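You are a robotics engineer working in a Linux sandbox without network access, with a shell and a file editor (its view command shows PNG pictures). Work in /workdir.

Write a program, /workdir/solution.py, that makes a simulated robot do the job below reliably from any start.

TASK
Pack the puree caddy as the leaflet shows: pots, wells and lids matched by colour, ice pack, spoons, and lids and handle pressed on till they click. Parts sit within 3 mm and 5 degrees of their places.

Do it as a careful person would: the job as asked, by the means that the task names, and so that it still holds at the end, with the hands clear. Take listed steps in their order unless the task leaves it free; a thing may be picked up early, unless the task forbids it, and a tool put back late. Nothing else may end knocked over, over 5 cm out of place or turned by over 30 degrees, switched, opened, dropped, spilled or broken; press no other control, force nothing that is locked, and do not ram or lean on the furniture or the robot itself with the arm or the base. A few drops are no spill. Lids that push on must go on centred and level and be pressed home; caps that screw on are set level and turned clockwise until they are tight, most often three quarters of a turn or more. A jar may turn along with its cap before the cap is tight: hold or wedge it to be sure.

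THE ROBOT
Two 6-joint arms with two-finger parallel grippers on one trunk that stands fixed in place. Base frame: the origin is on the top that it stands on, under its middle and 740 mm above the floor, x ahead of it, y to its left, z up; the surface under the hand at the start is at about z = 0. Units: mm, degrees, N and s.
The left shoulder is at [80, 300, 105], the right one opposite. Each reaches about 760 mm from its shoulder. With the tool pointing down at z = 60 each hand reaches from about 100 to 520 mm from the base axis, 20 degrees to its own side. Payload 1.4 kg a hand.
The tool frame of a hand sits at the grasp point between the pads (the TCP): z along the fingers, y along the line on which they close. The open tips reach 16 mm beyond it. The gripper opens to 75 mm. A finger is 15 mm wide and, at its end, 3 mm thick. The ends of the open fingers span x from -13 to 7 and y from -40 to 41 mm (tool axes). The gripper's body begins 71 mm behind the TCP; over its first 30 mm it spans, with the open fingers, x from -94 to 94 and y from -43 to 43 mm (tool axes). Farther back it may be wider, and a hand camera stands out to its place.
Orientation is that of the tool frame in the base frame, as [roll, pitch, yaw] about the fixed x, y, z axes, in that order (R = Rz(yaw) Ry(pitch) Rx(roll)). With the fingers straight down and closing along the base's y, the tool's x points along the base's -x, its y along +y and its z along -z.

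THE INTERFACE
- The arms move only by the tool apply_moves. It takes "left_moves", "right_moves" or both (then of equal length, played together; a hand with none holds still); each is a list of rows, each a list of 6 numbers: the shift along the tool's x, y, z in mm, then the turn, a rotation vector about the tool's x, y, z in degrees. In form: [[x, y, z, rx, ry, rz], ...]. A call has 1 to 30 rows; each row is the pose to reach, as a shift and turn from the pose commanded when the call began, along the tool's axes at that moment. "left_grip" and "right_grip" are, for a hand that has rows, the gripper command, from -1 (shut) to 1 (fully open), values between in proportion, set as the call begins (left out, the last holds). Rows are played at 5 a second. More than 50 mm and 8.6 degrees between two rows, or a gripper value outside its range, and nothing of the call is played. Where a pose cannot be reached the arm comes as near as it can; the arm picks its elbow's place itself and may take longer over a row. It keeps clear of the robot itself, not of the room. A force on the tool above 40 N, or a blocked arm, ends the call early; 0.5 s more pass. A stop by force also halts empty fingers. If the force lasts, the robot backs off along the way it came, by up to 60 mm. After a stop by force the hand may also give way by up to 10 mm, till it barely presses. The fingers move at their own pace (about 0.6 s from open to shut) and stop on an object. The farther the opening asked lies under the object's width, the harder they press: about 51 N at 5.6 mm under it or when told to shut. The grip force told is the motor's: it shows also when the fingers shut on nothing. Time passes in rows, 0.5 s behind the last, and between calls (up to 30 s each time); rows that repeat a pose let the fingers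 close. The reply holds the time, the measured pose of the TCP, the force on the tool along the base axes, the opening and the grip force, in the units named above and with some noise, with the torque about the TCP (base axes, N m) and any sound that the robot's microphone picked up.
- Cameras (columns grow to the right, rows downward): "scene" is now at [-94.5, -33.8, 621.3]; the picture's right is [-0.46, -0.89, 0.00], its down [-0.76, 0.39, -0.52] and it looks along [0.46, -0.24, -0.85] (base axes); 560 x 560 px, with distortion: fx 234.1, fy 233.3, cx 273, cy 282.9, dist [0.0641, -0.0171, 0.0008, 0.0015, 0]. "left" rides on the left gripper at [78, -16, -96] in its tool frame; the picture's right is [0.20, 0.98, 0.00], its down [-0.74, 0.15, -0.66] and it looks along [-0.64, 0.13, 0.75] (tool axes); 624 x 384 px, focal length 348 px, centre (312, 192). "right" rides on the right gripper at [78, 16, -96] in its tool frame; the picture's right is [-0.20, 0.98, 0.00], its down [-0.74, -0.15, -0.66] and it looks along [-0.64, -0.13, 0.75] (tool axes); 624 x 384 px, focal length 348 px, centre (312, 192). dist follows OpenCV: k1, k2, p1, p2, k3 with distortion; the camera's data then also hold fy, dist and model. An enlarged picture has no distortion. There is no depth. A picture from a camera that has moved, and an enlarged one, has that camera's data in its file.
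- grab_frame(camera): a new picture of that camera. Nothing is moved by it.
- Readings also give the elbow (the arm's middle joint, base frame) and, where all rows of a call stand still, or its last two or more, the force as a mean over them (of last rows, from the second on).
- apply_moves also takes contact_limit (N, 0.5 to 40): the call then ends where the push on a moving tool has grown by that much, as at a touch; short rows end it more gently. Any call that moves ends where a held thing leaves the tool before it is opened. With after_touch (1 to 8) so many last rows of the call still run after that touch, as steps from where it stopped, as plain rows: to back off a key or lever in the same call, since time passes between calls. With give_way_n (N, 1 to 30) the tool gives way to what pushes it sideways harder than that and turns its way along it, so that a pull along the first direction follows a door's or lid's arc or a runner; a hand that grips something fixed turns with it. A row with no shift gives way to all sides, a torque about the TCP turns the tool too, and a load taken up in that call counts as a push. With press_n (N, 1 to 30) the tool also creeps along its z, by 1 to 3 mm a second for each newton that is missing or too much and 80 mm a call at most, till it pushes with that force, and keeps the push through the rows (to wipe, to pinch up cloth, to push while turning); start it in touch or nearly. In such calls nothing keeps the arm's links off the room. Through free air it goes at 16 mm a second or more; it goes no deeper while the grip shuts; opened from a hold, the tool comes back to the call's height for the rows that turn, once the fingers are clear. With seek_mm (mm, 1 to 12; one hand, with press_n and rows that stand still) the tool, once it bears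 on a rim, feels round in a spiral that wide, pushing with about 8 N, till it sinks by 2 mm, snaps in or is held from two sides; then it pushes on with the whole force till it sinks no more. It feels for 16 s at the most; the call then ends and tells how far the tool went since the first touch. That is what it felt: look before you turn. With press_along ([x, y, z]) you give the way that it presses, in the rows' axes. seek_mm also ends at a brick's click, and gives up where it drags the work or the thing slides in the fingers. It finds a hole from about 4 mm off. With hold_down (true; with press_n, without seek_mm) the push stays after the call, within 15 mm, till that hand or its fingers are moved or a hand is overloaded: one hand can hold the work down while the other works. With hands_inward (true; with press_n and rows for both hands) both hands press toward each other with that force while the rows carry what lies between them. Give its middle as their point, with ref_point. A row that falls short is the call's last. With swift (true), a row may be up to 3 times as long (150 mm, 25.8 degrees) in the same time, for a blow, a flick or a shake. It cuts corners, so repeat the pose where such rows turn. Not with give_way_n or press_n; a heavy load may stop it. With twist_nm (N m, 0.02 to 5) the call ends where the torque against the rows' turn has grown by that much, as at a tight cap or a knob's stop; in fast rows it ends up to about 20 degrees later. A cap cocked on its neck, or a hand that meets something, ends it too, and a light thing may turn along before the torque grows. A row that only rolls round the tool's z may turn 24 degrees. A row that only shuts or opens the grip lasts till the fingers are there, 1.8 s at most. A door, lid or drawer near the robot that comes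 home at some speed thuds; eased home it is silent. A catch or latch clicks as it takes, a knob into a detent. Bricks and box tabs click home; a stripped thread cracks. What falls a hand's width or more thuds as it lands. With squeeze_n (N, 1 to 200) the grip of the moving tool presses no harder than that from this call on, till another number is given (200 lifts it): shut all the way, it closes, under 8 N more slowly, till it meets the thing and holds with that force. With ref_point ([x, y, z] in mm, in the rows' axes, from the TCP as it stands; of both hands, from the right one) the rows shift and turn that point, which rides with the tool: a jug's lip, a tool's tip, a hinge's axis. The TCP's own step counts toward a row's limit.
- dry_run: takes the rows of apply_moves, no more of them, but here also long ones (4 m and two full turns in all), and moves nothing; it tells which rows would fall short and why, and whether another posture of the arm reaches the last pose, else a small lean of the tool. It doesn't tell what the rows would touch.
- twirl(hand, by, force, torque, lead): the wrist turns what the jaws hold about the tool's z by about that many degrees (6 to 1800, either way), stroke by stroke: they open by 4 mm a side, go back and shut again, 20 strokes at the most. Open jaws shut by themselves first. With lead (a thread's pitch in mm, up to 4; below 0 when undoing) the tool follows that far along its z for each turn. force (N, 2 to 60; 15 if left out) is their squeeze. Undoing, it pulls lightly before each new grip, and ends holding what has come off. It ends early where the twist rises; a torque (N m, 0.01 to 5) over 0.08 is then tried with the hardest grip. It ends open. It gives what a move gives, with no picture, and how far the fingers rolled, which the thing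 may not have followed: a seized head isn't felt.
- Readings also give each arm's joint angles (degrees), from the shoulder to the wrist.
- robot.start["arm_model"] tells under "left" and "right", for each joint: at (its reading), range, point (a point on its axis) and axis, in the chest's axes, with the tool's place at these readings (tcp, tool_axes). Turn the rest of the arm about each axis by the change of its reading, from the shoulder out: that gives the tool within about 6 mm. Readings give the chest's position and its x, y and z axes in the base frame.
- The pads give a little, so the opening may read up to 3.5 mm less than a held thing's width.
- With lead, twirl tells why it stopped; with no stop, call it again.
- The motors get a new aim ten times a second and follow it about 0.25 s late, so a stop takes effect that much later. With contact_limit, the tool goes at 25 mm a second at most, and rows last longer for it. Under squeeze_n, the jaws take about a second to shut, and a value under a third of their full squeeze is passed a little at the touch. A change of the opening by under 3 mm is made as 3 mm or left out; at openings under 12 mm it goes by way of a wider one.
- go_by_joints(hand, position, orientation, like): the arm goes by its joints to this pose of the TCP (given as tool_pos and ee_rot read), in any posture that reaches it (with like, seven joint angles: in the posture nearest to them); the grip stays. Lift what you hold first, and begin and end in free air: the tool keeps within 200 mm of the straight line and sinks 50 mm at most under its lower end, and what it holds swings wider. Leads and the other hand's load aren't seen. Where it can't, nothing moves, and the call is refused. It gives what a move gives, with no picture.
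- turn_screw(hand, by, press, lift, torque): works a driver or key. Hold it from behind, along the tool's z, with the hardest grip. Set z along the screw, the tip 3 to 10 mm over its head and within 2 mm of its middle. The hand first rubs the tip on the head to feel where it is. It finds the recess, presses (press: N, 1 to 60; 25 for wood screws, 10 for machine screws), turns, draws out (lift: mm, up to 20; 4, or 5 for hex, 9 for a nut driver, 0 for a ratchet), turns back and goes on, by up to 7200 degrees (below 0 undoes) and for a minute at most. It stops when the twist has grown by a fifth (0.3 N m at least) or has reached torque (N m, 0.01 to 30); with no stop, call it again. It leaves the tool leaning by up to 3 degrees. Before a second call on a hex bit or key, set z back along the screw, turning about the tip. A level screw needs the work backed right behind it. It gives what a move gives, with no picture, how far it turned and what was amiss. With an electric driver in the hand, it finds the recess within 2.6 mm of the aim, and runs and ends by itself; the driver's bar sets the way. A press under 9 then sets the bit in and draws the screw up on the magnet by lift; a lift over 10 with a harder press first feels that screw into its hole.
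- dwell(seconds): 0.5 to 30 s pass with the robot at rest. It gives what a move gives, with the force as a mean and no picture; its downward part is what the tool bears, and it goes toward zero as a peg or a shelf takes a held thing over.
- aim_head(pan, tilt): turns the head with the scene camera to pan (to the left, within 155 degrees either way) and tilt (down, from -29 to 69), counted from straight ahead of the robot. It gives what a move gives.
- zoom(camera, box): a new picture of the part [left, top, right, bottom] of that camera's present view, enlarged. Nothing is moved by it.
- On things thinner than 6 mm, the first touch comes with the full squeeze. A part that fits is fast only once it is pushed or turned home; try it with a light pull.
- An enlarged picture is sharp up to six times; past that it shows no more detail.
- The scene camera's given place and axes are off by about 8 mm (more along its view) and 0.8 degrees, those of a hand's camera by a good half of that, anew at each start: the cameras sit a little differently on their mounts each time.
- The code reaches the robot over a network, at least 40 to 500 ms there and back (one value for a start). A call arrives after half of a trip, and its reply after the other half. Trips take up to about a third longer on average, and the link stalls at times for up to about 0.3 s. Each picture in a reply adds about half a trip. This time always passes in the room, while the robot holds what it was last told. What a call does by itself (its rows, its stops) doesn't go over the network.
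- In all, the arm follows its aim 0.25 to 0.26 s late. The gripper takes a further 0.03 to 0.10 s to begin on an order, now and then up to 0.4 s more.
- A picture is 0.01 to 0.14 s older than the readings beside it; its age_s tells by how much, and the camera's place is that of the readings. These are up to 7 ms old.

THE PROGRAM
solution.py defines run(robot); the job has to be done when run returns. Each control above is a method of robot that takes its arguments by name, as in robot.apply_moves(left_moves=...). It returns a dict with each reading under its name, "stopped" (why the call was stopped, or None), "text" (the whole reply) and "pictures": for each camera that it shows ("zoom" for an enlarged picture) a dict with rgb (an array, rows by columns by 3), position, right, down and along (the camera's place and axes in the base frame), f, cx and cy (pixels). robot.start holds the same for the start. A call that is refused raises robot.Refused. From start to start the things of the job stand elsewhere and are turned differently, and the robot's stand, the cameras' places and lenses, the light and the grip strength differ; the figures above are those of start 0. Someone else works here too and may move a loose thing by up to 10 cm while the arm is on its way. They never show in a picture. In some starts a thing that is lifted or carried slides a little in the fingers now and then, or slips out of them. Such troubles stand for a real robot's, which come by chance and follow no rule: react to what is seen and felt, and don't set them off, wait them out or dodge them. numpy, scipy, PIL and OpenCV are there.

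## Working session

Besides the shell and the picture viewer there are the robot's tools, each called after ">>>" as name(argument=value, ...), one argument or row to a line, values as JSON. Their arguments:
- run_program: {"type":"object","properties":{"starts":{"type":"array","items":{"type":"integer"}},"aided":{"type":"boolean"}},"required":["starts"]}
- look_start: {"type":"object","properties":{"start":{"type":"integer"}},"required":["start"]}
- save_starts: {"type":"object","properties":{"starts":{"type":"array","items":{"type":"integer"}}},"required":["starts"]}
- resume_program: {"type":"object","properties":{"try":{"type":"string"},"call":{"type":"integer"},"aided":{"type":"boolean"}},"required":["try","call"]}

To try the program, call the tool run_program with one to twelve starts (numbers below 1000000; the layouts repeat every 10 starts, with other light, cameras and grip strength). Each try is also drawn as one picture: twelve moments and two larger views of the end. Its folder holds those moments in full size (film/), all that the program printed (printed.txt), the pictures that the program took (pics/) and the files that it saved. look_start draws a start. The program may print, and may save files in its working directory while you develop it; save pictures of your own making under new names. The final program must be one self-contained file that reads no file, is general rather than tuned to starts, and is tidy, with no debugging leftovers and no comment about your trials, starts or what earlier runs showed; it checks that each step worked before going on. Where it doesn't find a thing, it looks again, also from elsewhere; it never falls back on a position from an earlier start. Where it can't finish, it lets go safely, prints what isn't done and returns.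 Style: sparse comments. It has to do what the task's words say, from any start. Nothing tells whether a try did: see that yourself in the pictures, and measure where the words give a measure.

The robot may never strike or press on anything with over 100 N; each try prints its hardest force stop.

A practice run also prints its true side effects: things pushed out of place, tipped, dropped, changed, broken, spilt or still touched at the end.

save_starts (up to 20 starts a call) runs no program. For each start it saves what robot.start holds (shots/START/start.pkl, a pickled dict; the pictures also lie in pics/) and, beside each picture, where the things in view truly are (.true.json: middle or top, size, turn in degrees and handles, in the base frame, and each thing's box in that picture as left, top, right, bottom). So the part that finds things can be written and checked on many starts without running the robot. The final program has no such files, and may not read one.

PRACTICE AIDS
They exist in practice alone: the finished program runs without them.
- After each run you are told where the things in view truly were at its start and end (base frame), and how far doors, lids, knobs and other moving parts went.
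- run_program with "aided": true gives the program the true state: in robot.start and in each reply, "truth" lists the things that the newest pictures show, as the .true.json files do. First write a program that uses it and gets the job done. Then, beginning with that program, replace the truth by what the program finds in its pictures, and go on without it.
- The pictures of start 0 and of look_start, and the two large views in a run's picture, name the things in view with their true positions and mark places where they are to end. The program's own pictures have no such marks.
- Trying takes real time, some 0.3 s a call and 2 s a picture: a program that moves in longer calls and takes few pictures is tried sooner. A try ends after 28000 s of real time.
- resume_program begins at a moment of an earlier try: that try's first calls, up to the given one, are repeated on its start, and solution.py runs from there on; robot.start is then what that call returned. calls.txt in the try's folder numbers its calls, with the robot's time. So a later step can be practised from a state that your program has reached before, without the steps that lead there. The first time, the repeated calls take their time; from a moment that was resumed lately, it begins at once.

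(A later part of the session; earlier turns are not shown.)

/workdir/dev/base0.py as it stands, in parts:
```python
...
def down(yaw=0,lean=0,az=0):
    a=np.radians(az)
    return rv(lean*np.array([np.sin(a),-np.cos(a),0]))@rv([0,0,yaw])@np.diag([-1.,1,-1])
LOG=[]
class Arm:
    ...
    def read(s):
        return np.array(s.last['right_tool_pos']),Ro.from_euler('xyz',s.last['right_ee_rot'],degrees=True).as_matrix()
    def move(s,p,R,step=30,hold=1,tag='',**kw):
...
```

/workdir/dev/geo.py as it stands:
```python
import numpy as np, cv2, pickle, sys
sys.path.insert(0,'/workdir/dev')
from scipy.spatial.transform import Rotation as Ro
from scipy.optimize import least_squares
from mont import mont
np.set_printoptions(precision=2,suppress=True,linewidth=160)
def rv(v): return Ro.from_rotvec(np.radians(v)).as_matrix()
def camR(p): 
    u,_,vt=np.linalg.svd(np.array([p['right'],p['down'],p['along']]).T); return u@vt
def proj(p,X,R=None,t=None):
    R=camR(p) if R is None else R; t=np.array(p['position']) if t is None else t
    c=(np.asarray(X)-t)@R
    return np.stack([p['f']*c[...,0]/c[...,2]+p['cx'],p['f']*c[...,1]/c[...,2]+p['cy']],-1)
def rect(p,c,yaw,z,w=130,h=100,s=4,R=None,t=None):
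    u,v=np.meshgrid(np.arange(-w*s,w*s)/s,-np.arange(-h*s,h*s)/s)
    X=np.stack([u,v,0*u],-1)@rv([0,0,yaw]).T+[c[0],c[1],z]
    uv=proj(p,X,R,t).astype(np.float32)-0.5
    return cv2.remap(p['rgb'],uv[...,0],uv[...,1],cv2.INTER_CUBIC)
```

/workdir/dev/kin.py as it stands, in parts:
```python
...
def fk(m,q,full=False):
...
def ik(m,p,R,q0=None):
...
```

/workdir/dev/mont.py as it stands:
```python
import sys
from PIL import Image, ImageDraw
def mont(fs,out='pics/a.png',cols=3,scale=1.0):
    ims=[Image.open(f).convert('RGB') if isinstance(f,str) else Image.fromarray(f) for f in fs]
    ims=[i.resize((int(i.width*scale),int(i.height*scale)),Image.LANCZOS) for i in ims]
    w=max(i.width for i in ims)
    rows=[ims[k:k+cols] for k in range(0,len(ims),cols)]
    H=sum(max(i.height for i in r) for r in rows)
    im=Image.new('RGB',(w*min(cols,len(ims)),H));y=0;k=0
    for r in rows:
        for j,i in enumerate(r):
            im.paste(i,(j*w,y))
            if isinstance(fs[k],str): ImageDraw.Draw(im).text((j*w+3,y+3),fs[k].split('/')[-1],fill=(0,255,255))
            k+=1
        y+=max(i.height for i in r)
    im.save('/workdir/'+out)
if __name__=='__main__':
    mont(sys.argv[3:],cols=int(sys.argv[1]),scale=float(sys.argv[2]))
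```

```bash
cd /workdir; cat > dev/errfit.py <<'E'
from geo import *
from kin import fk
D=pickle.load(open('/workdir/dev/pnp.pkl','rb'))
def jac(m,q):
    (p,R),ax=fk(m,q,True)
    return p,R,ax
def design(m,d,prevq,use):
    p,R,ax=jac(m,d['q'])
    cols=[];pri=[];names=[]
    t0=d['t0']
    tw=lambda pt,a:np.r_[np.cross(a,t0-pt)*np.pi/180,a]
    for i,(pt,a) in enumerate(ax): cols.append(tw(pt,a));pri.append(3);names.append('o%d'%(i+1))
    for i in range(3): cols.append(np.r_[R[:,i],0,0,0]);pri.append(4);names.append('ct%d'%i)
    for i in range(3): cols.append(np.r_[0,0,0,R[:,i]]);pri.append(.5);names.append('cr%d'%i)
    for i in range(3): cols.append(np.r_[np.eye(3)[i],0,0,0]);pri.append(use.get('base',.3));names.append('bt%d'%i)
    for i in range(3): cols.append(tw(np.array([280,-240,30]),np.eye(3)[i]));pri.append([use.get('br',.01),use.get('br',.01),.3][i]);names.append('br%d'%i)
    masses=[(1,(ax[1][0]+ax[2][0])/2,1.3),(2,(ax[2][0]+ax[3][0])/2,1.0),(3,ax[4][0],.4),(4,ax[5][0],.4),(5,p-R[:,2]*90,.7)]
    if use.get('sag'):
        for i,(pt,a) in enumerate(ax):
            tau=sum(np.cross(c-pt,[0,0,-9.81*w])@a/1000 for k,c,w in masses if k>=i)
            cols.append(tw(pt,a)*tau);pri.append(.5);names.append('s%d'%(i+1))
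    if use.get('back'):
        q=np.delete(np.array(d['q']),2)
        for i,(pt,a) in enumerate(ax):
            cols.append(tw(pt,a)*np.tanh((q[i]-np.delete(prevq,2)[i])/1));pri.append(.5);names.append('b%d'%(i+1))
    if use.get('gain'):
        q=np.delete(np.array(d['q']),2)-[0,0,110,70,90,0]
        for i,(pt,a) in enumerate(ax):
            cols.append(tw(pt,a)*q[i]/60);pri.append(.5);names.append('g%d'%(i+1))
    return np.array(cols).T,np.array(pri),names
for use in ({},{'sag':1},{'sag':1,'back':1},{'sag':1,'back':1,'base':5,'br':.5},{'sag':1,'back':1,'gain':1}):
  print(use)
  for s in range(4):
    m=pickle.load(open(f'/workdir/shots/{s}/start.pkl','rb'))['arm_model']['right']
    A=[];b=[];prev=np.array(m['at'])
    W=np.r_[[1/.3]*3,[1/.07]*3]
    for d in D[s][:27]:
        J,pri,names=design(m,d,prev,use); prev=np.array(d['q'])
        A.append(J*W[:,None]); b.append(np.r_[d['t']-d['t0'],np.degrees(Ro.from_matrix(d['R']@d['R0'].T).as_rotvec())]*W)
    A=np.vstack(A);b=np.concatenate(b)
    x=np.linalg.solve(A.T@A+np.diag(1/pri**2),A.T@b)
    r=(A@x-b).reshape(-1,6)/W
    print(' ',s,'rms',r.std(0),' '.join(f'{n}={v:.2f}' for n,v in zip(names,x)) if len(use) in(2,) else '')
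E
cd dev; python3 errfit.py
```

```text
{}
  0 rms [0.58 0.35 0.73 0.17 0.12 0.14] 
  1 rms [0.84 0.76 0.77 0.16 0.15 0.21] 
  2 rms [0.61 0.5  0.93 0.21 0.15 0.16] 
  3 rms [0.51 0.51 0.71 0.21 0.14 0.15] 
{'sag': 1}
  0 rms [0.52 0.36 0.63 0.17 0.08 0.13] 
  1 rms [0.83 0.8  0.62 0.13 0.12 0.21] 
  2 rms [0.56 0.51 0.77 0.22 0.1  0.15] 
  3 rms [0.46 0.53 0.65 0.21 0.09 0.14] 
{'sag': 1, 'back': 1}
  0 rms [0.42 0.32 0.63 0.17 0.08 0.11] o1=0.36 o2=0.20 o3=-1.02 o4=0.37 o5=0.00 o6=-2.25 ct0=1.48 ct1=0.95 ct2=1.91 cr0=-0.04 cr1=-0.23 cr2=-0.09 bt0=1.00 bt1=0.26 bt2=-0.25 br0=0.00 br1=-0.02 br2=0.06 s1=0.00 s2=-0.02 s3=0.22 s4=0.06 s5=0.72 s6=1.11 b1=-0.07 b2=0.01 b3=0.02 b4=-0.04 b5=0.01 b6=-0.04
  1 rms [0.62 0.75 0.59 0.13 0.11 0.13] o1=1.15 o2=-1.04 o3=0.07 o4=-2.10 o5=0.91 o6=-0.21 ct0=-0.49 ct1=-2.05 ct2=-5.39 cr0=0.80 cr1=0.20 cr2=0.03 bt0=-4.53 bt1=-0.96 bt2=-0.02 br0=0.01 br1=-0.03 br2=-1.03 s1=0.00 s2=0.06 s3=0.13 s4=0.52 s5=1.32 s6=0.71 b1=-0.07 b2=-0.05 b3=-0.04 b4=-0.10 b5=-0.06 b6=-0.19
  2 rms [0.42 0.41 0.77 0.22 0.09 0.1 ] o1=0.57 o2=0.61 o3=-1.76 o4=1.20 o5=1.20 o6=-0.63 ct0=-1.69 ct1=-2.02 ct2=6.76 cr0=-0.27 cr1=-0.32 cr2=0.09 bt0=2.21 bt1=0.67 bt2=-0.31 br0=0.00 br1=-0.02 br2=-0.26 s1=0.00 s2=-0.03 s3=0.31 s4=-0.12 s5=0.70 s6=1.31 b1=-0.12 b2=-0.02 b3=0.05 b4=-0.05 b5=-0.01 b6=-0.06
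  3 rms [0.35 0.5  0.65 0.21 0.08 0.1 ] o1=0.73 o2=-0.38 o3=-0.40 o4=-0.77 o5=0.77 o6=-1.50 ct0=-3.94 ct1=-0.12 ct2=0.47 cr0=-0.17 cr1=-0.09 cr2=-0.01 bt0=-1.88 bt1=-0.49 bt2=-0.03 br0=0.00 br1=-0.03 br2=-0.08 s1=0.00 s2=0.02 s3=0.15 s4=0.25 s5=1.08 s6=0.90 b1=-0.08 b2=-0.04 b3=-0.00 b4=-0.05 b5=-0.02 b6=-0.06
{'sag': 1, 'back': 1, 'base': 5, 'br': 0.5}
  0 rms [0.37 0.33 0.28 0.09 0.09 0.11] 
  1 rms [0.4  0.39 0.33 0.09 0.1  0.13] 
  2 rms [0.32 0.3  0.39 0.09 0.09 0.1 ] 
  3 rms [0.3  0.33 0.37 0.09 0.07 0.1 ] 
{'sag': 1, 'back': 1, 'gain': 1}
  0 rms [0.4  0.29 0.64 0.17 0.08 0.1 ] 
  1 rms [0.47 0.71 0.52 0.13 0.11 0.15] 
  2 rms [0.39 0.39 0.79 0.22 0.09 0.1 ] 
  3 rms [0.36 0.51 0.59 0.21 0.07 0.1 ] 
```

```bash
cd /workdir/dev; sed -i "s/^for use in .*/for use in ({'sag':1,'back':1,'base':5,'br':1},{'sag':1,'back':1,'base':5,'br':1,'gain':1}):/; s/if len(use) in(2,) else ''//" errfit.py; python3 errfit.py
python3 -c "
from geo import *
ims=[]
for s in (0,1):
  L=pickle.load(open(f'/workdir/runs/005_start{s}/log.pkl','rb'))
  for l in L[-6:]:
    print(l['right_width'],end=' ')
  ims+=[L[i]['pictures']['right']['rgb'] for i in (-6,-4,-1)]
mont(ims,cols=3,scale=0.9)
"
```

```text
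{'sag': 1, 'back': 1, 'base': 5, 'br': 1}
  0 rms [0.37 0.33 0.28 0.09 0.09 0.11] o1=0.49 o2=0.31 o3=0.32 o4=0.53 o5=0.06 o6=-2.15 ct0=1.65 ct1=0.98 ct2=0.68 cr0=-0.09 cr1=0.04 cr2=-0.11 bt0=5.23 bt1=0.65 bt2=2.32 br0=0.24 br1=-1.08 br2=0.02 s1=0.00 s2=0.05 s3=0.03 s4=0.43 s5=0.62 s6=0.39 b1=-0.08 b2=-0.01 b3=-0.01 b4=-0.06 b5=-0.06 b6=-0.05
  1 rms [0.4  0.39 0.33 0.09 0.1  0.13] o1=0.12 o2=0.18 o3=0.07 o4=-1.97 o5=0.95 o6=-0.34 ct0=-1.74 ct1=-2.12 ct2=-4.14 cr0=0.80 cr1=0.28 cr2=0.09 bt0=-7.80 bt1=2.87 bt2=3.08 br0=0.21 br1=-0.79 br2=-0.07 s1=0.00 s2=0.07 s3=-0.01 s4=0.54 s5=0.87 s6=0.16 b1=-0.09 b2=-0.06 b3=-0.03 b4=-0.10 b5=-0.11 b6=-0.18
  2 rms [0.32 0.3  0.39 0.09 0.09 0.1 ] o1=0.41 o2=0.55 o3=0.11 o4=1.32 o5=1.18 o6=-0.45 ct0=-1.19 ct1=-2.04 ct2=4.97 cr0=-0.35 cr1=0.04 cr2=0.01 bt0=8.19 bt1=2.20 bt2=3.07 br0=0.20 br1=-1.35 br2=0.00 s1=0.00 s2=0.06 s3=0.08 s4=0.42 s5=0.63 s6=0.44 b1=-0.12 b2=-0.03 b3=0.00 b4=-0.07 b5=-0.08 b6=-0.06
  3 rms [0.3  0.33 0.37 0.09 0.07 0.1 ] o1=0.67 o2=0.49 o3=0.71 o4=-0.79 o5=0.73 o6=-1.47 ct0=-4.55 ct1=-0.11 ct2=0.90 cr0=-0.22 cr1=0.18 cr2=-0.01 bt0=0.12 bt1=-0.15 bt2=5.46 br0=0.19 br1=-1.35 br2=0.01 s1=0.00 s2=0.08 s3=-0.06 s4=0.60 s5=0.72 s6=0.07 b1=-0.09 b2=-0.05 b3=-0.02 b4=-0.05 b5=-0.10 b6=-0.05
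{'sag': 1, 'back': 1, 'base': 5, 'br': 1, 'gain': 1}
  0 rms [0.36 0.3  0.27 0.07 0.09 0.09] o1=0.49 o2=0.04 o3=0.75 o4=0.15 o5=0.03 o6=-2.10 ct0=1.48 ct1=1.01 ct2=0.46 cr0=-0.10 cr1=0.09 cr2=-0.11 bt0=5.98 bt1=0.44 bt2=3.99 br0=0.21 br1=-1.12 br2=0.02 s1=0.00 s2=0.09 s3=0.03 s4=0.55 s5=0.75 s6=0.59 b1=-0.09 b2=-0.01 b3=-0.01 b4=-0.07 b5=-0.04 b6=-0.08 g1=0.30 g2=-0.15 g3=0.16 g4=0.52 g5=-0.45 g6=0.10
  1 rms [0.39 0.38 0.32 0.08 0.1  0.12] o1=0.12 o2=0.22 o3=0.27 o4=-2.20 o5=0.95 o6=-0.32 ct0=-1.82 ct1=-2.08 ct2=-4.12 cr0=0.80 cr1=0.30 cr2=0.09 bt0=-7.32 bt1=2.79 bt2=4.26 br0=0.20 br1=-0.82 br2=-0.06 s1=0.00 s2=0.06 s3=0.01 s4=0.61 s5=0.91 s6=0.36 b1=-0.10 b2=-0.06 b3=-0.03 b4=-0.11 b5=-0.09 b6=-0.20 g1=0.17 g2=0.22 g3=0.03 g4=0.28 g5=-0.43 g6=0.07
  2 rms [0.31 0.29 0.38 0.09 0.09 0.1 ] o1=0.43 o2=0.40 o3=0.37 o4=1.11 o5=1.17 o6=-0.41 ct0=-1.29 ct1=-2.02 ct2=4.81 cr0=-0.36 cr1=0.06 cr2=0.00 bt0=8.48 bt1=2.01 bt2=4.01 br0=0.18 br1=-1.39 br2=0.01 s1=0.00 s2=0.09 s3=0.08 s4=0.50 s5=0.67 s6=0.60 b1=-0.13 b2=-0.02 b3=-0.00 b4=-0.08 b5=-0.07 b6=-0.08 g1=0.10 g2=-0.19 g3=0.09 g4=0.42 g5=-0.38 g6=0.05
  3 rms [0.3  0.33 0.36 0.09 0.07 0.09] o1=0.71 o2=0.52 o3=0.75 o4=-1.02 o5=0.70 o6=-1.43 ct0=-4.64 ct1=-0.10 ct2=0.98 cr0=-0.22 cr1=0.20 cr2=-0.02 bt0=0.19 bt1=-0.42 bt2=6.66 br0=0.17 br1=-1.40 br2=0.01 s1=0.00 s2=0.08 s3=-0.03 s4=0.71 s5=0.76 s6=0.26 b1=-0.10 b2=-0.04 b3=-0.02 b4=-0.06 b5=-0.09 b6=-0.08 g1=0.02 g2=0.06 g3=0.18 g4=0.50 g5=-0.22 g6=0.04
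75.0 59.9 45.1 30.0 15.1 0.0 75.0 60.1 44.9 30.0 15.0 0.0 
```

View /workdir/pics/a.png

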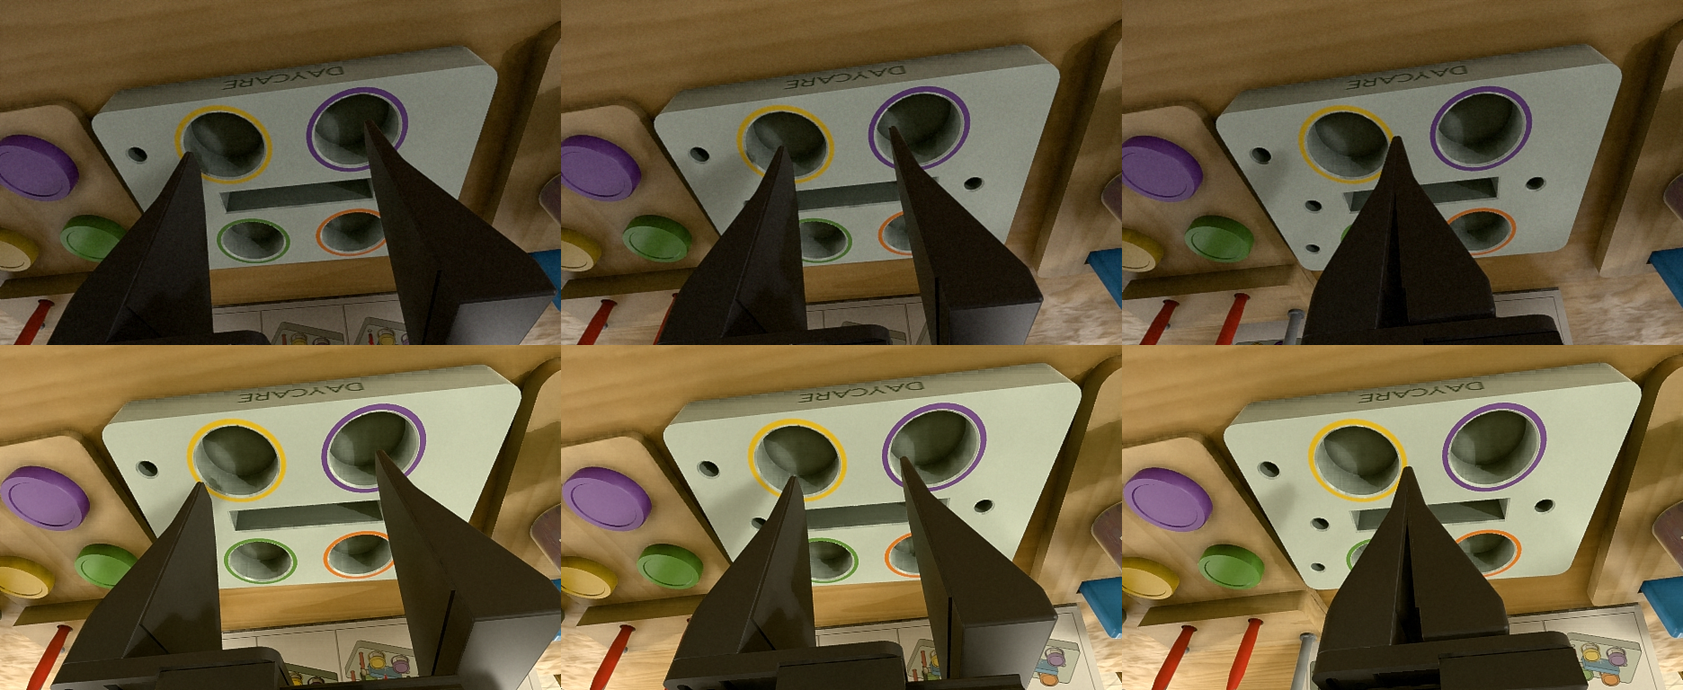

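```bash
cd /workdir; sed -i "s/^        print(tag,'t'.*/        pass/" dev/base0.py; cat dev/base0.py > solution.py; cat >> solution.py <<'E'
def run(robot):
    a=Arm(robot)
    R=down(20)
    a.move([220,-400,140],R)
    p=np.array([290.,-240,110])
    a.move(p,R,tag='hold')
    for i in range(8): a.move(p,R,tag='hold',hold=0)
    for ax in range(3):
        for sg in (1,-1):
            for i in range(10):
                p=p+sg*np.eye(3)[ax]; a.move(p,R,tag='step%d%+d'%(ax,sg),hold=0)
    rng=np.random.default_rng(0)
    for gain in (1.0,0.6):
      for k in range(5):
        t=np.array([290.,-240,90])+rng.uniform(-30,30,3)*[1,1,.5]; Rt=down(rng.uniform(-30,60))
        a.move(t,Rt,tag='far',hold=0)
        for i in range(6):
            pm,Rm=a.read()
            w=Ro.from_matrix(Rt@Rm.T).as_rotvec()
            a.move(a.p+gain*(t-pm),Ro.from_rotvec(gain*w).as_matrix()@a.R,tag='fix%.1f'%gain,hold=0); LOG[-1]['t']=(t,Rt)
    pickle.dump(LOG,open('log.pkl','wb'))
E
cat > dev/an1.py <<'E'
from geo import *
from kin import fk,ik
L=pickle.load(open(sys.argv[1]+'/log.pkl','rb'))
m=pickle.load(open('/workdir/shots/%s/start.pkl'%sys.argv[1].split('start')[1],'rb'))['arm_model']['right']
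for l in L:
    p=np.array(l['right_tool_pos']);R=Ro.from_euler('xyz',l['right_ee_rot'],degrees=True).as_matrix()
    q=l['right_joint angles']
    qm=ik(m,p,R,q)[0];qc=ik(m,*l['cmd'],q)[0]
    t=l.get('t')
    print(l['tag'],p,p-l['cmd'][0],np.delete(qm-qc,2),'' if t is None else np.r_[p-t[0],np.degrees(Ro.from_matrix(R@t[1].T).as_rotvec())].round(1))
E
```

```text
(no output)
```

>>> run_program(
  starts=[2],
)

```text
start 2: the program ran to its end; ended at 136 s after 140 calls; force stops 0; side effects: none; picture: runs/006_start2/film.png
truly, at the start (base frame, mm): puree caddy middle [288.0, -231.0, 15.0], turned -93.0 degrees; carrot puree pot middle [324.0, 58.0, 39.0], turned -115.0 degrees; pea puree pot middle [239.0, -38.0, 39.0], turned -95.0 degrees; plum puree pot middle [324.0, -38.0, 39.0], turned -75.0 degrees; banana puree pot middle [239.0, 58.0, 39.0], turned -55.0 degrees; ice pack middle [424.0, 10.0, 35.0], turned -90.0 degrees; feeding spoon middle [399.0, -448.0, 71.0], turned -95.0 degrees; feeding spoon middle [392.0, -528.0, 71.0], turned -95.0 degrees; orange pot lid middle [237.0, -522.0, 15.0], turned -95.0 degrees; green pot lid middle [330.0, -434.0, 15.0], turned -95.0 degrees; purple pot lid middle [245.0, -427.0, 15.0], turned -95.0 degrees; yellow pot lid middle [321.0, -530.0, 15.0], turned -95.0 degrees; caddy handle middle [437.0, -492.0, 70.0], turned -95.0 degrees; right caddy parts board middle [326.0, -482.0, 17.0], turned -95.0 degrees; small laundry bin middle [305.0, -735.0, 38.0], turned -90.0 degrees; orange t-shirt middle [317.0, -742.0, 33.0], its own corners (two of the hem, then the upper outer ends) [[262.0, -773.0, 6.0], [273.0, -707.0, 6.0], [298.0, -658.0, 8.0], [345.0, -766.0, 5.0]], the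 middle of its top edge [317.0, -680.0, 31.0], 21% lying open
truly, at the end (base frame, mm): puree caddy middle [288.0, -231.0, 15.0], turned -93.0 degrees; carrot puree pot middle [324.0, 58.0, 39.0], turned -115.0 degrees; pea puree pot middle [239.0, -38.0, 39.0], turned -95.0 degrees; plum puree pot middle [324.0, -38.0, 39.0], turned -75.0 degrees; banana puree pot middle [239.0, 58.0, 39.0], turned -55.0 degrees; ice pack middle [424.0, 10.0, 35.0], turned -90.0 degrees; feeding spoon middle [399.0, -448.0, 71.0], turned -95.0 degrees; green pot lid middle [330.0, -434.0, 15.0], turned -95.0 degrees; purple pot lid middle [245.0, -427.0, 15.0], turned -95.0 degrees; caddy handle middle [437.0, -492.0, 70.0], turned -95.0 degrees; left caddy parts board middle [324.0, 10.0, 7.0], turned -90.0 degrees; right caddy parts board middle [326.0, -482.0, 17.0], turned -95.0 degrees; puree caddy leaflet middle [582.0, -160.0, 133.0], turned -90.0 degrees
```

```bash
cd /workdir; python3 dev/an1.py runs/006_start2 | sed 's/  */ /g' | awk 'NR<=72 || (NR>=72 && NR<=92) || NR>=106 && NR<=120'
```

```text
 [ 220.4 -400. 139.2] [ 0.4 0. -0.8] [ 0.02 -0.38 0.41 -0.46 -0.13 -0.48] 
hold [ 286.4 -239.4 107.9] [-3.6 0.6 -2.1] [ 0.15 -0.37 0.92 -0.2 -0.47 -0.55] 
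hold [ 286.4 -239.3 107.9] [-3.6 0.7 -2.1] [ 0.11 -0.46 0.99 -0.29 -0.48 -0.29] 
hold [ 286.5 -239.3 107.9] [-3.5 0.7 -2.1] [ 0.11 -0.44 0.97 -0.29 -0.48 -0.29] 
hold [ 286.5 -239.3 108. ] [-3.5 0.7 -2. ] [ 0.11 -0.44 0.95 -0.27 -0.48 -0.29] 
hold [ 286.6 -239.3 108. ] [-3.4 0.7 -2. ] [ 0.1 -0.42 0.93 -0.27 -0.48 -0.3 ] 
hold [ 286.6 -239.2 108. ] [-3.4 0.8 -2. ] [ 0.12 -0.41 0.92 -0.27 -0.48 -0.28] 
hold [ 286.7 -239.2 108. ] [-3.3 0.8 -2. ] [ 0.12 -0.39 0.9 -0.27 -0.48 -0.29] 
hold [ 286.7 -239.2 108. ] [-3.3 0.8 -2. ] [ 0.12 -0.39 0.9 -0.27 -0.48 -0.29] 
hold [ 286.8 -239.2 108.1] [-3.2 0.8 -1.9] [ 0.11 -0.37 0.86 -0.24 -0.48 -0.29] 
step0+1 [ 287.8 -239.3 108.1] [-3.2 0.7 -1.9] [ 0.09 -0.38 0.86 -0.24 -0.48 -0.31] 
step0+1 [ 290. -238.9 109.1] [-2. 1.1 -0.9] [ 0.08 -0.3 0.52 -0.18 -0.5 -0.22] 
step0+1 [ 290.8 -238.8 109.1] [-2.2 1.2 -0.9] [ 0.1 -0.43 0.64 -0.27 -0.51 -0.2 ] 
step0+1 [ 292.6 -238.8 109. ] [-1.4 1.2 -1. ] [ 0.12 -0.27 0.5 -0.29 -0.41 -0.18] 
step0+1 [ 293.3 -238.4 108.8] [-1.7 1.6 -1.2] [ 0.21 -0.31 0.58 -0.34 -0.41 -0.09] 
step0+1 [ 295.2 -238.7 110. ] [-0.8 1.3 0. ] [ 0.06 -0.34 0.31 -0.23 -0.42 -0.04] 
step0+1 [ 296.7 -237.7 110.1] [-0.3 2.3 0.1] [ 0.24 -0.18 0.12 -0.2 -0.42 0.04] 
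step0+1 [ 297.5 -237.7 110.1] [-0.5 2.3 0.1] [ 0.25 -0.31 0.24 -0.29 -0.43 0.05] 
step0+1 [ 298.8 -237.4 110.3] [-0.2 2.6 0.3] [ 0.27 -0.24 0.12 -0.25 -0.43 0.17] 
step0+1 [ 300.1 -238.5 110.4] [0.1 1.5 0.4] [ 0.02 -0.24 0.09 -0.22 -0.43 0.12] 
step0-1 [ 300.2 -238.5 110.4] [1.2 1.5 0.4] [-0.04 -0.01 -0.15 -0.21 -0.43 0.06] 
step0-1 [ 299.8 -238.2 110.4] [1.8 1.8 0.4] [ 0. 0.14 -0.3 -0.2 -0.43 0. ] 
step0-1 [ 298.3 -238.8 109.6] [ 1.3 1.2 -0.4] [-0.09 0.19 -0.15 -0.21 -0.42 0.01] 
step0-1 [ 297.3 -238.9 110.5] [1.3 1.1 0.5] [-0.1 0.08 -0.25 -0.09 -0.42 -0.1 ] 
step0-1 [ 296.6 -238.6 109.8] [ 1.6 1.4 -0.2] [-0.05 0.26 -0.27 -0.16 -0.42 -0.05] 
step0-1 [ 295.4 -238.8 109.4] [ 1.4 1.2 -0.6] [-0.06 0.31 -0.21 -0.17 -0.41 -0.16] 
step0-1 [ 293.7 -239.2 109.1] [ 0.7 0.8 -0.9] [-0.1 0.24 -0.04 -0.16 -0.4 -0.2 ] 
step0-1 [ 293.2 -239.1 108.8] [ 1.2 0.9 -1.2] [-0.1 0.44 -0.17 -0.14 -0.39 -0.2 ] 
step0-1 [ 292.3 -239.2 109.4] [ 1.3 0.8 -0.6] [-0.13 0.36 -0.23 -0.09 -0.4 -0.23] 
step0-1 [ 292.2 -239.2 109.4] [ 2.2 0.8 -0.6] [-0.18 0.54 -0.43 -0.08 -0.4 -0.28] 
step1+1 [ 290.8 -238.7 109.2] [ 0.8 0.3 -0.8] [-0.17 0.22 -0.05 -0.14 -0.4 -0.47] 
step1+1 [ 290.6 -237.1 109.4] [ 0.6 0.9 -0.6] [-0.03 0.21 -0.08 -0.1 -0.4 -0.43] 
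step1+1 [ 290.5 -236.3 109.4] [ 0.5 0.7 -0.6] [-0.06 0.18 -0.05 -0.1 -0.4 -0.46] 
step1+1 [ 290.1 -235.6 109.5] [ 0.1 0.4 -0.5] [-0.1 0.08 0.04 -0.08 -0.4 -0.5 ] 
step1+1 [ 290. -234.7 109.5] [ 0. 0.3 -0.5] [-0.11 0.05 0.07 -0.08 -0.4 -0.51] 
step1+1 [ 289.9 -234. 109.3] [-0.1 0. -0.7] [-0.17 0.01 0.15 -0.13 -0.4 -0.57] 
step1+1 [ 289.8 -233.1 109.6] [-0.2 -0.1 -0.4] [-0.18 -0.02 0.11 -0.07 -0.4 -0.58] 
step1+1 [ 290.4 -232.4 110. ] [ 0.4 -0.4 0. ] [-0.28 -0.11 0.08 -0.15 -0.41 -0.68] 
step1+1 [ 290.1 -231.8 110. ] [ 0.1 -0.8 0. ] [-0.34 -0.2 0.17 -0.15 -0.41 -0.74] 
step1+1 [ 290.1 -230.9 110.3] [ 0.1 -0.9 0.3] [-0.36 -0.21 0.12 -0.08 -0.41 -0.76] 
step1-1 [ 290. -230.6 110.2] [0. 0.4 0.2] [-0.1 -0.14 0.07 -0.1 -0.41 -0.5 ] 
step1-1 [ 290.1 -231.1 110.3] [0.1 0.9 0.3] [-0.03 -0.09 -0.01 -0.08 -0.41 -0.33] 
step1-1 [ 290.1 -231.8 110.3] [0.1 1.2 0.3] [ 0.02 -0.07 -0.03 -0.08 -0.41 -0.18] 
step1-1 [ 290.4 -232.5 110.2] [0.4 1.5 0.2] [ 0.03 0.01 -0.09 -0.1 -0.41 0.03] 
step1-1 [ 290.7 -232.8 110.2] [0.7 2.2 0.2] [ 0.13 0.12 -0.2 -0.09 -0.41 0.23] 
step1-1 [ 290.4 -234. 110.2] [0.4 2. 0.2] [ 0.08 0.04 -0.12 -0.09 -0.41 0.38] 
step1-1 [ 290.9 -235.2 110.3] [0.9 1.8 0.3] [-0. 0.13 -0.24 -0.07 -0.41 0.4 ] 
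step1-1 [ 291.1 -236.3 110.1] [1.1 1.7 0.1] [-0.03 0.17 -0.24 -0.11 -0.41 0.37] 
step1-1 [ 291.2 -237.3 109.9] [ 1.2 1.7 -0.1] [-0.03 0.29 -0.3 -0.07 -0.41 0.37] 
step1-1 [ 291.1 -237.4 109.9] [ 1.1 2.6 -0.1] [ 0.15 0.32 -0.33 -0.06 -0.41 0.55] 
step2+1 [ 291.2 -237.7 110. ] [ 1.2 2.3 -1. ] [ 0.08 0.34 -0.14 -0.27 -0.41 0.48] 
step2+1 [ 291.9 -238. 111.3] [ 1.9 2. -0.7] [-0.02 0.37 -0.26 -0.28 -0.41 0.38] 
step2+1 [ 291.3 -238.5 112.2] [ 1.3 1.5 -0.8] [-0.08 0.22 -0.08 -0.31 -0.41 0.32] 
step2+1 [ 291.1 -238.5 113.6] [ 1.1 1.5 -0.4] [-0.07 0.26 -0.2 -0.13 -0.41 0.33] 
step2+1 [ 291.9 -238.2 114.5] [ 1.9 1.8 -0.5] [-0.06 0.26 -0.21 -0.32 -0.42 0.34] 
step2+1 [ 292. -238.2 115. ] [ 2. 1.8 -1. ] [-0.07 0.29 -0.12 -0.43 -0.42 0.33] 
step2+1 [ 291.3 -237.9 115.6] [ 1.3 2.1 -1.4] [ 0.05 0.26 0.02 -0.44 -0.41 0.35] 
step2+1 [ 290.9 -238.2 115.8] [ 0.9 1.8 -2.2] [ 0.02 0.25 0.22 -0.54 -0.41 0.32] 
step2+1 [ 290.9 -237.7 117.4] [ 0.9 2.3 -1.6] [ 0.13 0.18 0.14 -0.49 -0.41 0.33] 
step2+1 [ 290.3 -238.4 118. ] [ 0.3 1.6 -2. ] [ 0.01 0.11 0.32 -0.5 -0.41 0.31] 
step2-1 [ 290.3 -237.9 117.9] [ 0.3 2.1 -1.1] [ 0.12 0.13 0.1 -0.3 -0.41 0.32] 
step2-1 [ 290. -238.2 117.5] [ 0. 1.8 -0.5] [ 0.09 0.14 -0.03 -0.08 -0.4 0.29] 
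step2-1 [ 288.9 -238.4 116.3] [-1.1 1.6 -0.7] [ 0.12 0.08 0.11 0.04 -0.38 0.32] 
step2-1 [ 288.9 -238.5 115.8] [-1.1 1.5 -0.2] [ 0.1 0.16 -0.07 0.24 -0.38 0.3 ] 
step2-1 [ 289. -238.5 115.9] [-1. 1.5 0.9] [ 0.09 0.17 -0.33 0.49 -0.38 0.29] 
step2-1 [ 287.7 -238.5 113.6] [-2.3 1.5 -0.4] [ 0.17 0.01 0.16 0.27 -0.37 0.37] 
step2-1 [ 288.2 -239.1 112.5] [-1.8 0.9 -0.5] [ 0. -0.01 0.18 0.16 -0.38 0.3 ] 
step2-1 [ 288.3 -239.1 112.5] [-1.7 0.9 0.5] [-0. -0. -0.06 0.39 -0.38 0.3 ] 
step2-1 [ 287.7 -238.7 111.8] [-2.3 1.3 0.8] [ 0.13 -0.02 -0.09 0.54 -0.37 0.33] 
step2-1 [ 288.3 -238.6 111.1] [-1.7 1.4 1.1] [ 0.11 0.01 -0.21 0.53 -0.38 0.31] 
far [ 296.1 -254.4 77.1] [-2.12 -0.59 0.87] [-0.04 0.25 -0.33 0.73 -0.29 -1.65] 
fix1.0 [ 298. -252.7 75.4] [-2.34 0.53 0.04] [-0.01 0.43 -0.28 0.74 -0.48 -0.94] [-0.2 1.1 -0.8 0.1 0.3 -0.7]
fix1.0 [ 299. -253.4 76.3] [-1.55 0.94 0.11] [-0.14 0.11 -0.02 0.39 -0.54 0.13] [ 0.8 0.4 0.1 0.1 -0.4 -1.2]
fix1.0 [ 298.8 -254. 76.2] [-0.97 0.75 0.08] [-0.22 -0.12 0.18 0.07 -0.53 0.34] [ 0.6 -0.2 -0. 0. -0.4 -0.3]
fix1.0 [ 299.4 -253.8 76.1] [ 0.21 0.76 -0.05] [-0.2 -0.16 0.19 -0.21 -0.44 0.44] [ 1.2 0. -0.1 -0.1 -0.3 -0.1]
fix1.0 [ 299.6 -255. 75.9] [ 1.59 -0.42 -0.38] [-0.43 0.06 0.02 -0.34 -0.39 0.2 ] [ 1.4 -1.2 -0.3 -0. -0.1 0. ]
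fix1.0 [ 299. -253.3 76.3] [ 2.38 0.09 -0.3 ] [-0.25 0.19 -0.15 -0.39 -0.33 -0.04] [ 0.8 0.5 0.1 -0. -0.1 0.4]
far [ 308.6 -214.5 93. ] [-0.2 0.73 -0.2 ] [-0.22 -0.43 0.44 -0.56 -0.23 1.44] 
fix1.0 [ 309.5 -215.3 93.3] [ 0.51 0.67 -0.1 ] [-0.31 -0.07 0.03 -0.24 -0.48 0.6 ] [ 0.7 -0.1 0.1 0.1 0.3 0.7]
fix1.0 [ 307.8 -215.3 92.9] [-0.49 0.6 -0.4 ] [-0.12 0.08 0. 0.07 -0.56 -0.46] [-1. -0.1 -0.3 -0.1 0.4 1.2]
fix1.0 [ 308. -216.4 92.9] [-1.28 -0.56 -0.7 ] [-0.24 0.1 0.09 0.26 -0.59 -0.92] [-0.8 -1.2 -0.3 -0.1 0.3 0.3]
fix1.0 [ 307.7 -215. 93.7] [-2.38 -0.33 -0.2 ] [-0.08 0.05 0.07 0.49 -0.45 -0.51] [-1.1 0.2 0.5 -0.2 0.1 -0.3]
fix1.0 [ 308.2 -215.3 93.5] [-2.98 -0.39 0.11] [-0.04 0.01 0.07 0.62 -0.32 -0.02] [-0.6 -0.1 0.3 -0.1 0. -0.5]
fix1.0 [ 309. -215.3 93.4] [-2.77 -0.46 0.31] [-0.08 0.04 -0.01 0.65 -0.22 0.4 ] [ 0.2 -0.1 0.2 -0.1 -0.1 -0.5]
far [ 294.8 -215. 98. ] [ 2.18 -1.1 -1.48] [-0.1 0.43 -0.14 -0.5 0.06 -1.75] 
fix1.0 [ 293.4 -213.4 100.3] [ 2.97 -0.61 -0.65] [-0.11 0.3 -0.22 -0.5 0.13 -0.81] [ 0.8 0.5 0.8 -0. -0.2 -0.9]
fix1.0 [ 292.5 -213.4 99.8] [ 2.85 -0.11 -0.33] [-0.15 0.14 -0.14 -0.43 0.12 0.39] [-0.1 0.5 0.3 -0. 0. -1.2]
fix1.0 [ 291.7 -213.7 99.3] [ 1.93 0.08 -0.5 ] [-0.1 0.06 -0. -0.35 0.12 0.69] [-0.9 0.2 -0.2 -0. 0.1 -0.2]
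fix1.0 [ 291.8 -215.1 99.4] [ 1.11 -1.12 -0.58] [-0.23 0.04 0.05 -0.18 0.2 0.4 ] [-0.8 -1.2 -0.1 -0.1 0.2 0.2]
fix1.0 [ 291.6 -214.2 99.5] [ 0.1 -1.43 -0.55] [-0.2 -0.02 0.13 -0.05 0.2 0.08] [-1. -0.3 0. -0. 0.1 0.4]
fix1.0 [ 291.6 -214. 99.4] [-0.92 -1.53 -0.63] [-0.13 -0.06 0.21 0.06 0.21 -0.21] [-1. -0.1 -0.1 -0. 0.1 0.4]
far [ 310. -269.2 97.3] [-1.44 -1.22 0.41] [-0.44 -0.12 0.09 0.38 0.09 1.47] 
far [ 263.3 -261.6 93.6] [ 1.6 0.94 -1.52] [-0.16 0.3 0.04 -0.56 0.05 1.69] 
fix0.6 [ 262.4 -263.8 94.2] [ 1.66 -0.69 -1.83] [-0.29 0.26 0.16 -0.58 0.13 0.46] [ 0.7 -1.3 -0.9 -0.1 -0. 0.4]
fix0.6 [ 261.5 -263. 94.4] [ 1.18 -0.65 -2.18] [-0.16 0.34 0.21 -0.5 0.14 0.09] [-0.2 -0.5 -0.7 -0.1 0.2 0.7]
fix0.6 [ 261.1 -261.8 94.9] [ 0.66 0.28 -2.11] [ 0.27 0.24 0.29 -0.48 0.24 -0.18] [-0.6 0.7 -0.2 -0.1 0. 1. ]
fix0.6 [ 261.9 -262.8 95.9] [ 1.1 -0.27 -1.24] [ 0.14 0.04 0.23 -0.47 0.24 -0.48] [ 0.2 -0.3 0.8 0. -0.2 0.6]
fix0.6 [ 262.3 -263.2 96.1] [ 1.62 -0.83 -0.57] [-0. 0.08 0.03 -0.35 0.29 -0.45] [ 0.6 -0.7 1. -0. -0.1 0.1]
fix0.6 [ 262.3 -263.3 96. ] [ 1.98 -1.32 -0.09] [-0.1 0.05 -0.06 -0.3 0.33 -0.58] [ 0.6 -0.8 0.9 -0. -0.1 0.1]
far [ 297.3 -247.2 104.6] [ 0.38 -0.22 -0.32] [-0.29 -0.09 0.11 -0.38 -0.03 1.38] 
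fix0.6 [ 296.9 -247.1 104.1] [ 0.2 -0.25 -1.01] [-0.16 -0.08 0.28 -0.42 -0.02 0.52] [-0. -0.1 -0.8 -0. -0. 0.3]
fix0.6 [ 296.9 -247.2 104.1] [ 0.19 -0.43 -1.5 ] [-0.16 -0.12 0.43 -0.53 -0.02 0.23] [-0. -0.2 -0.8 -0. -0. 0.4]
fix0.6 [ 297.5 -247.1 104.9] [ 0.78 -0.46 -1.19] [-0.16 -0.16 0.39 -0.58 -0. -0.03] [ 0.6 -0.1 -0. 0. -0.1 0.4]
fix0.6 [ 297.5 -246.7 104.9] [ 1.12 -0.13 -1.2 ] [-0.08 -0.18 0.39 -0.66 0.01 -0.21] [ 0.6 0.3 -0. 0. -0.1 0.4]
fix0.6 [ 296.7 -246.6 105.4] [ 0.67 0.14 -0.71] [ 0.07 -0.16 0.29 -0.44 0.07 -0.31] [-0.2 0.4 0.5 -0.1 0.1 0.4]
fix0.6 [ 296.9 -247.3 105.3] [ 0.73 -0.34 -0.51] [-0.01 -0.02 0.13 -0.23 0.09 -0.44] [-0. -0.3 0.4 -0.1 0.2 0.2]
far [ 300.5 -233. 96.2] [-0.63 -2.03 0.55] [-0.07 0.07 -0.15 0.39 0.06 -1.76] 
```

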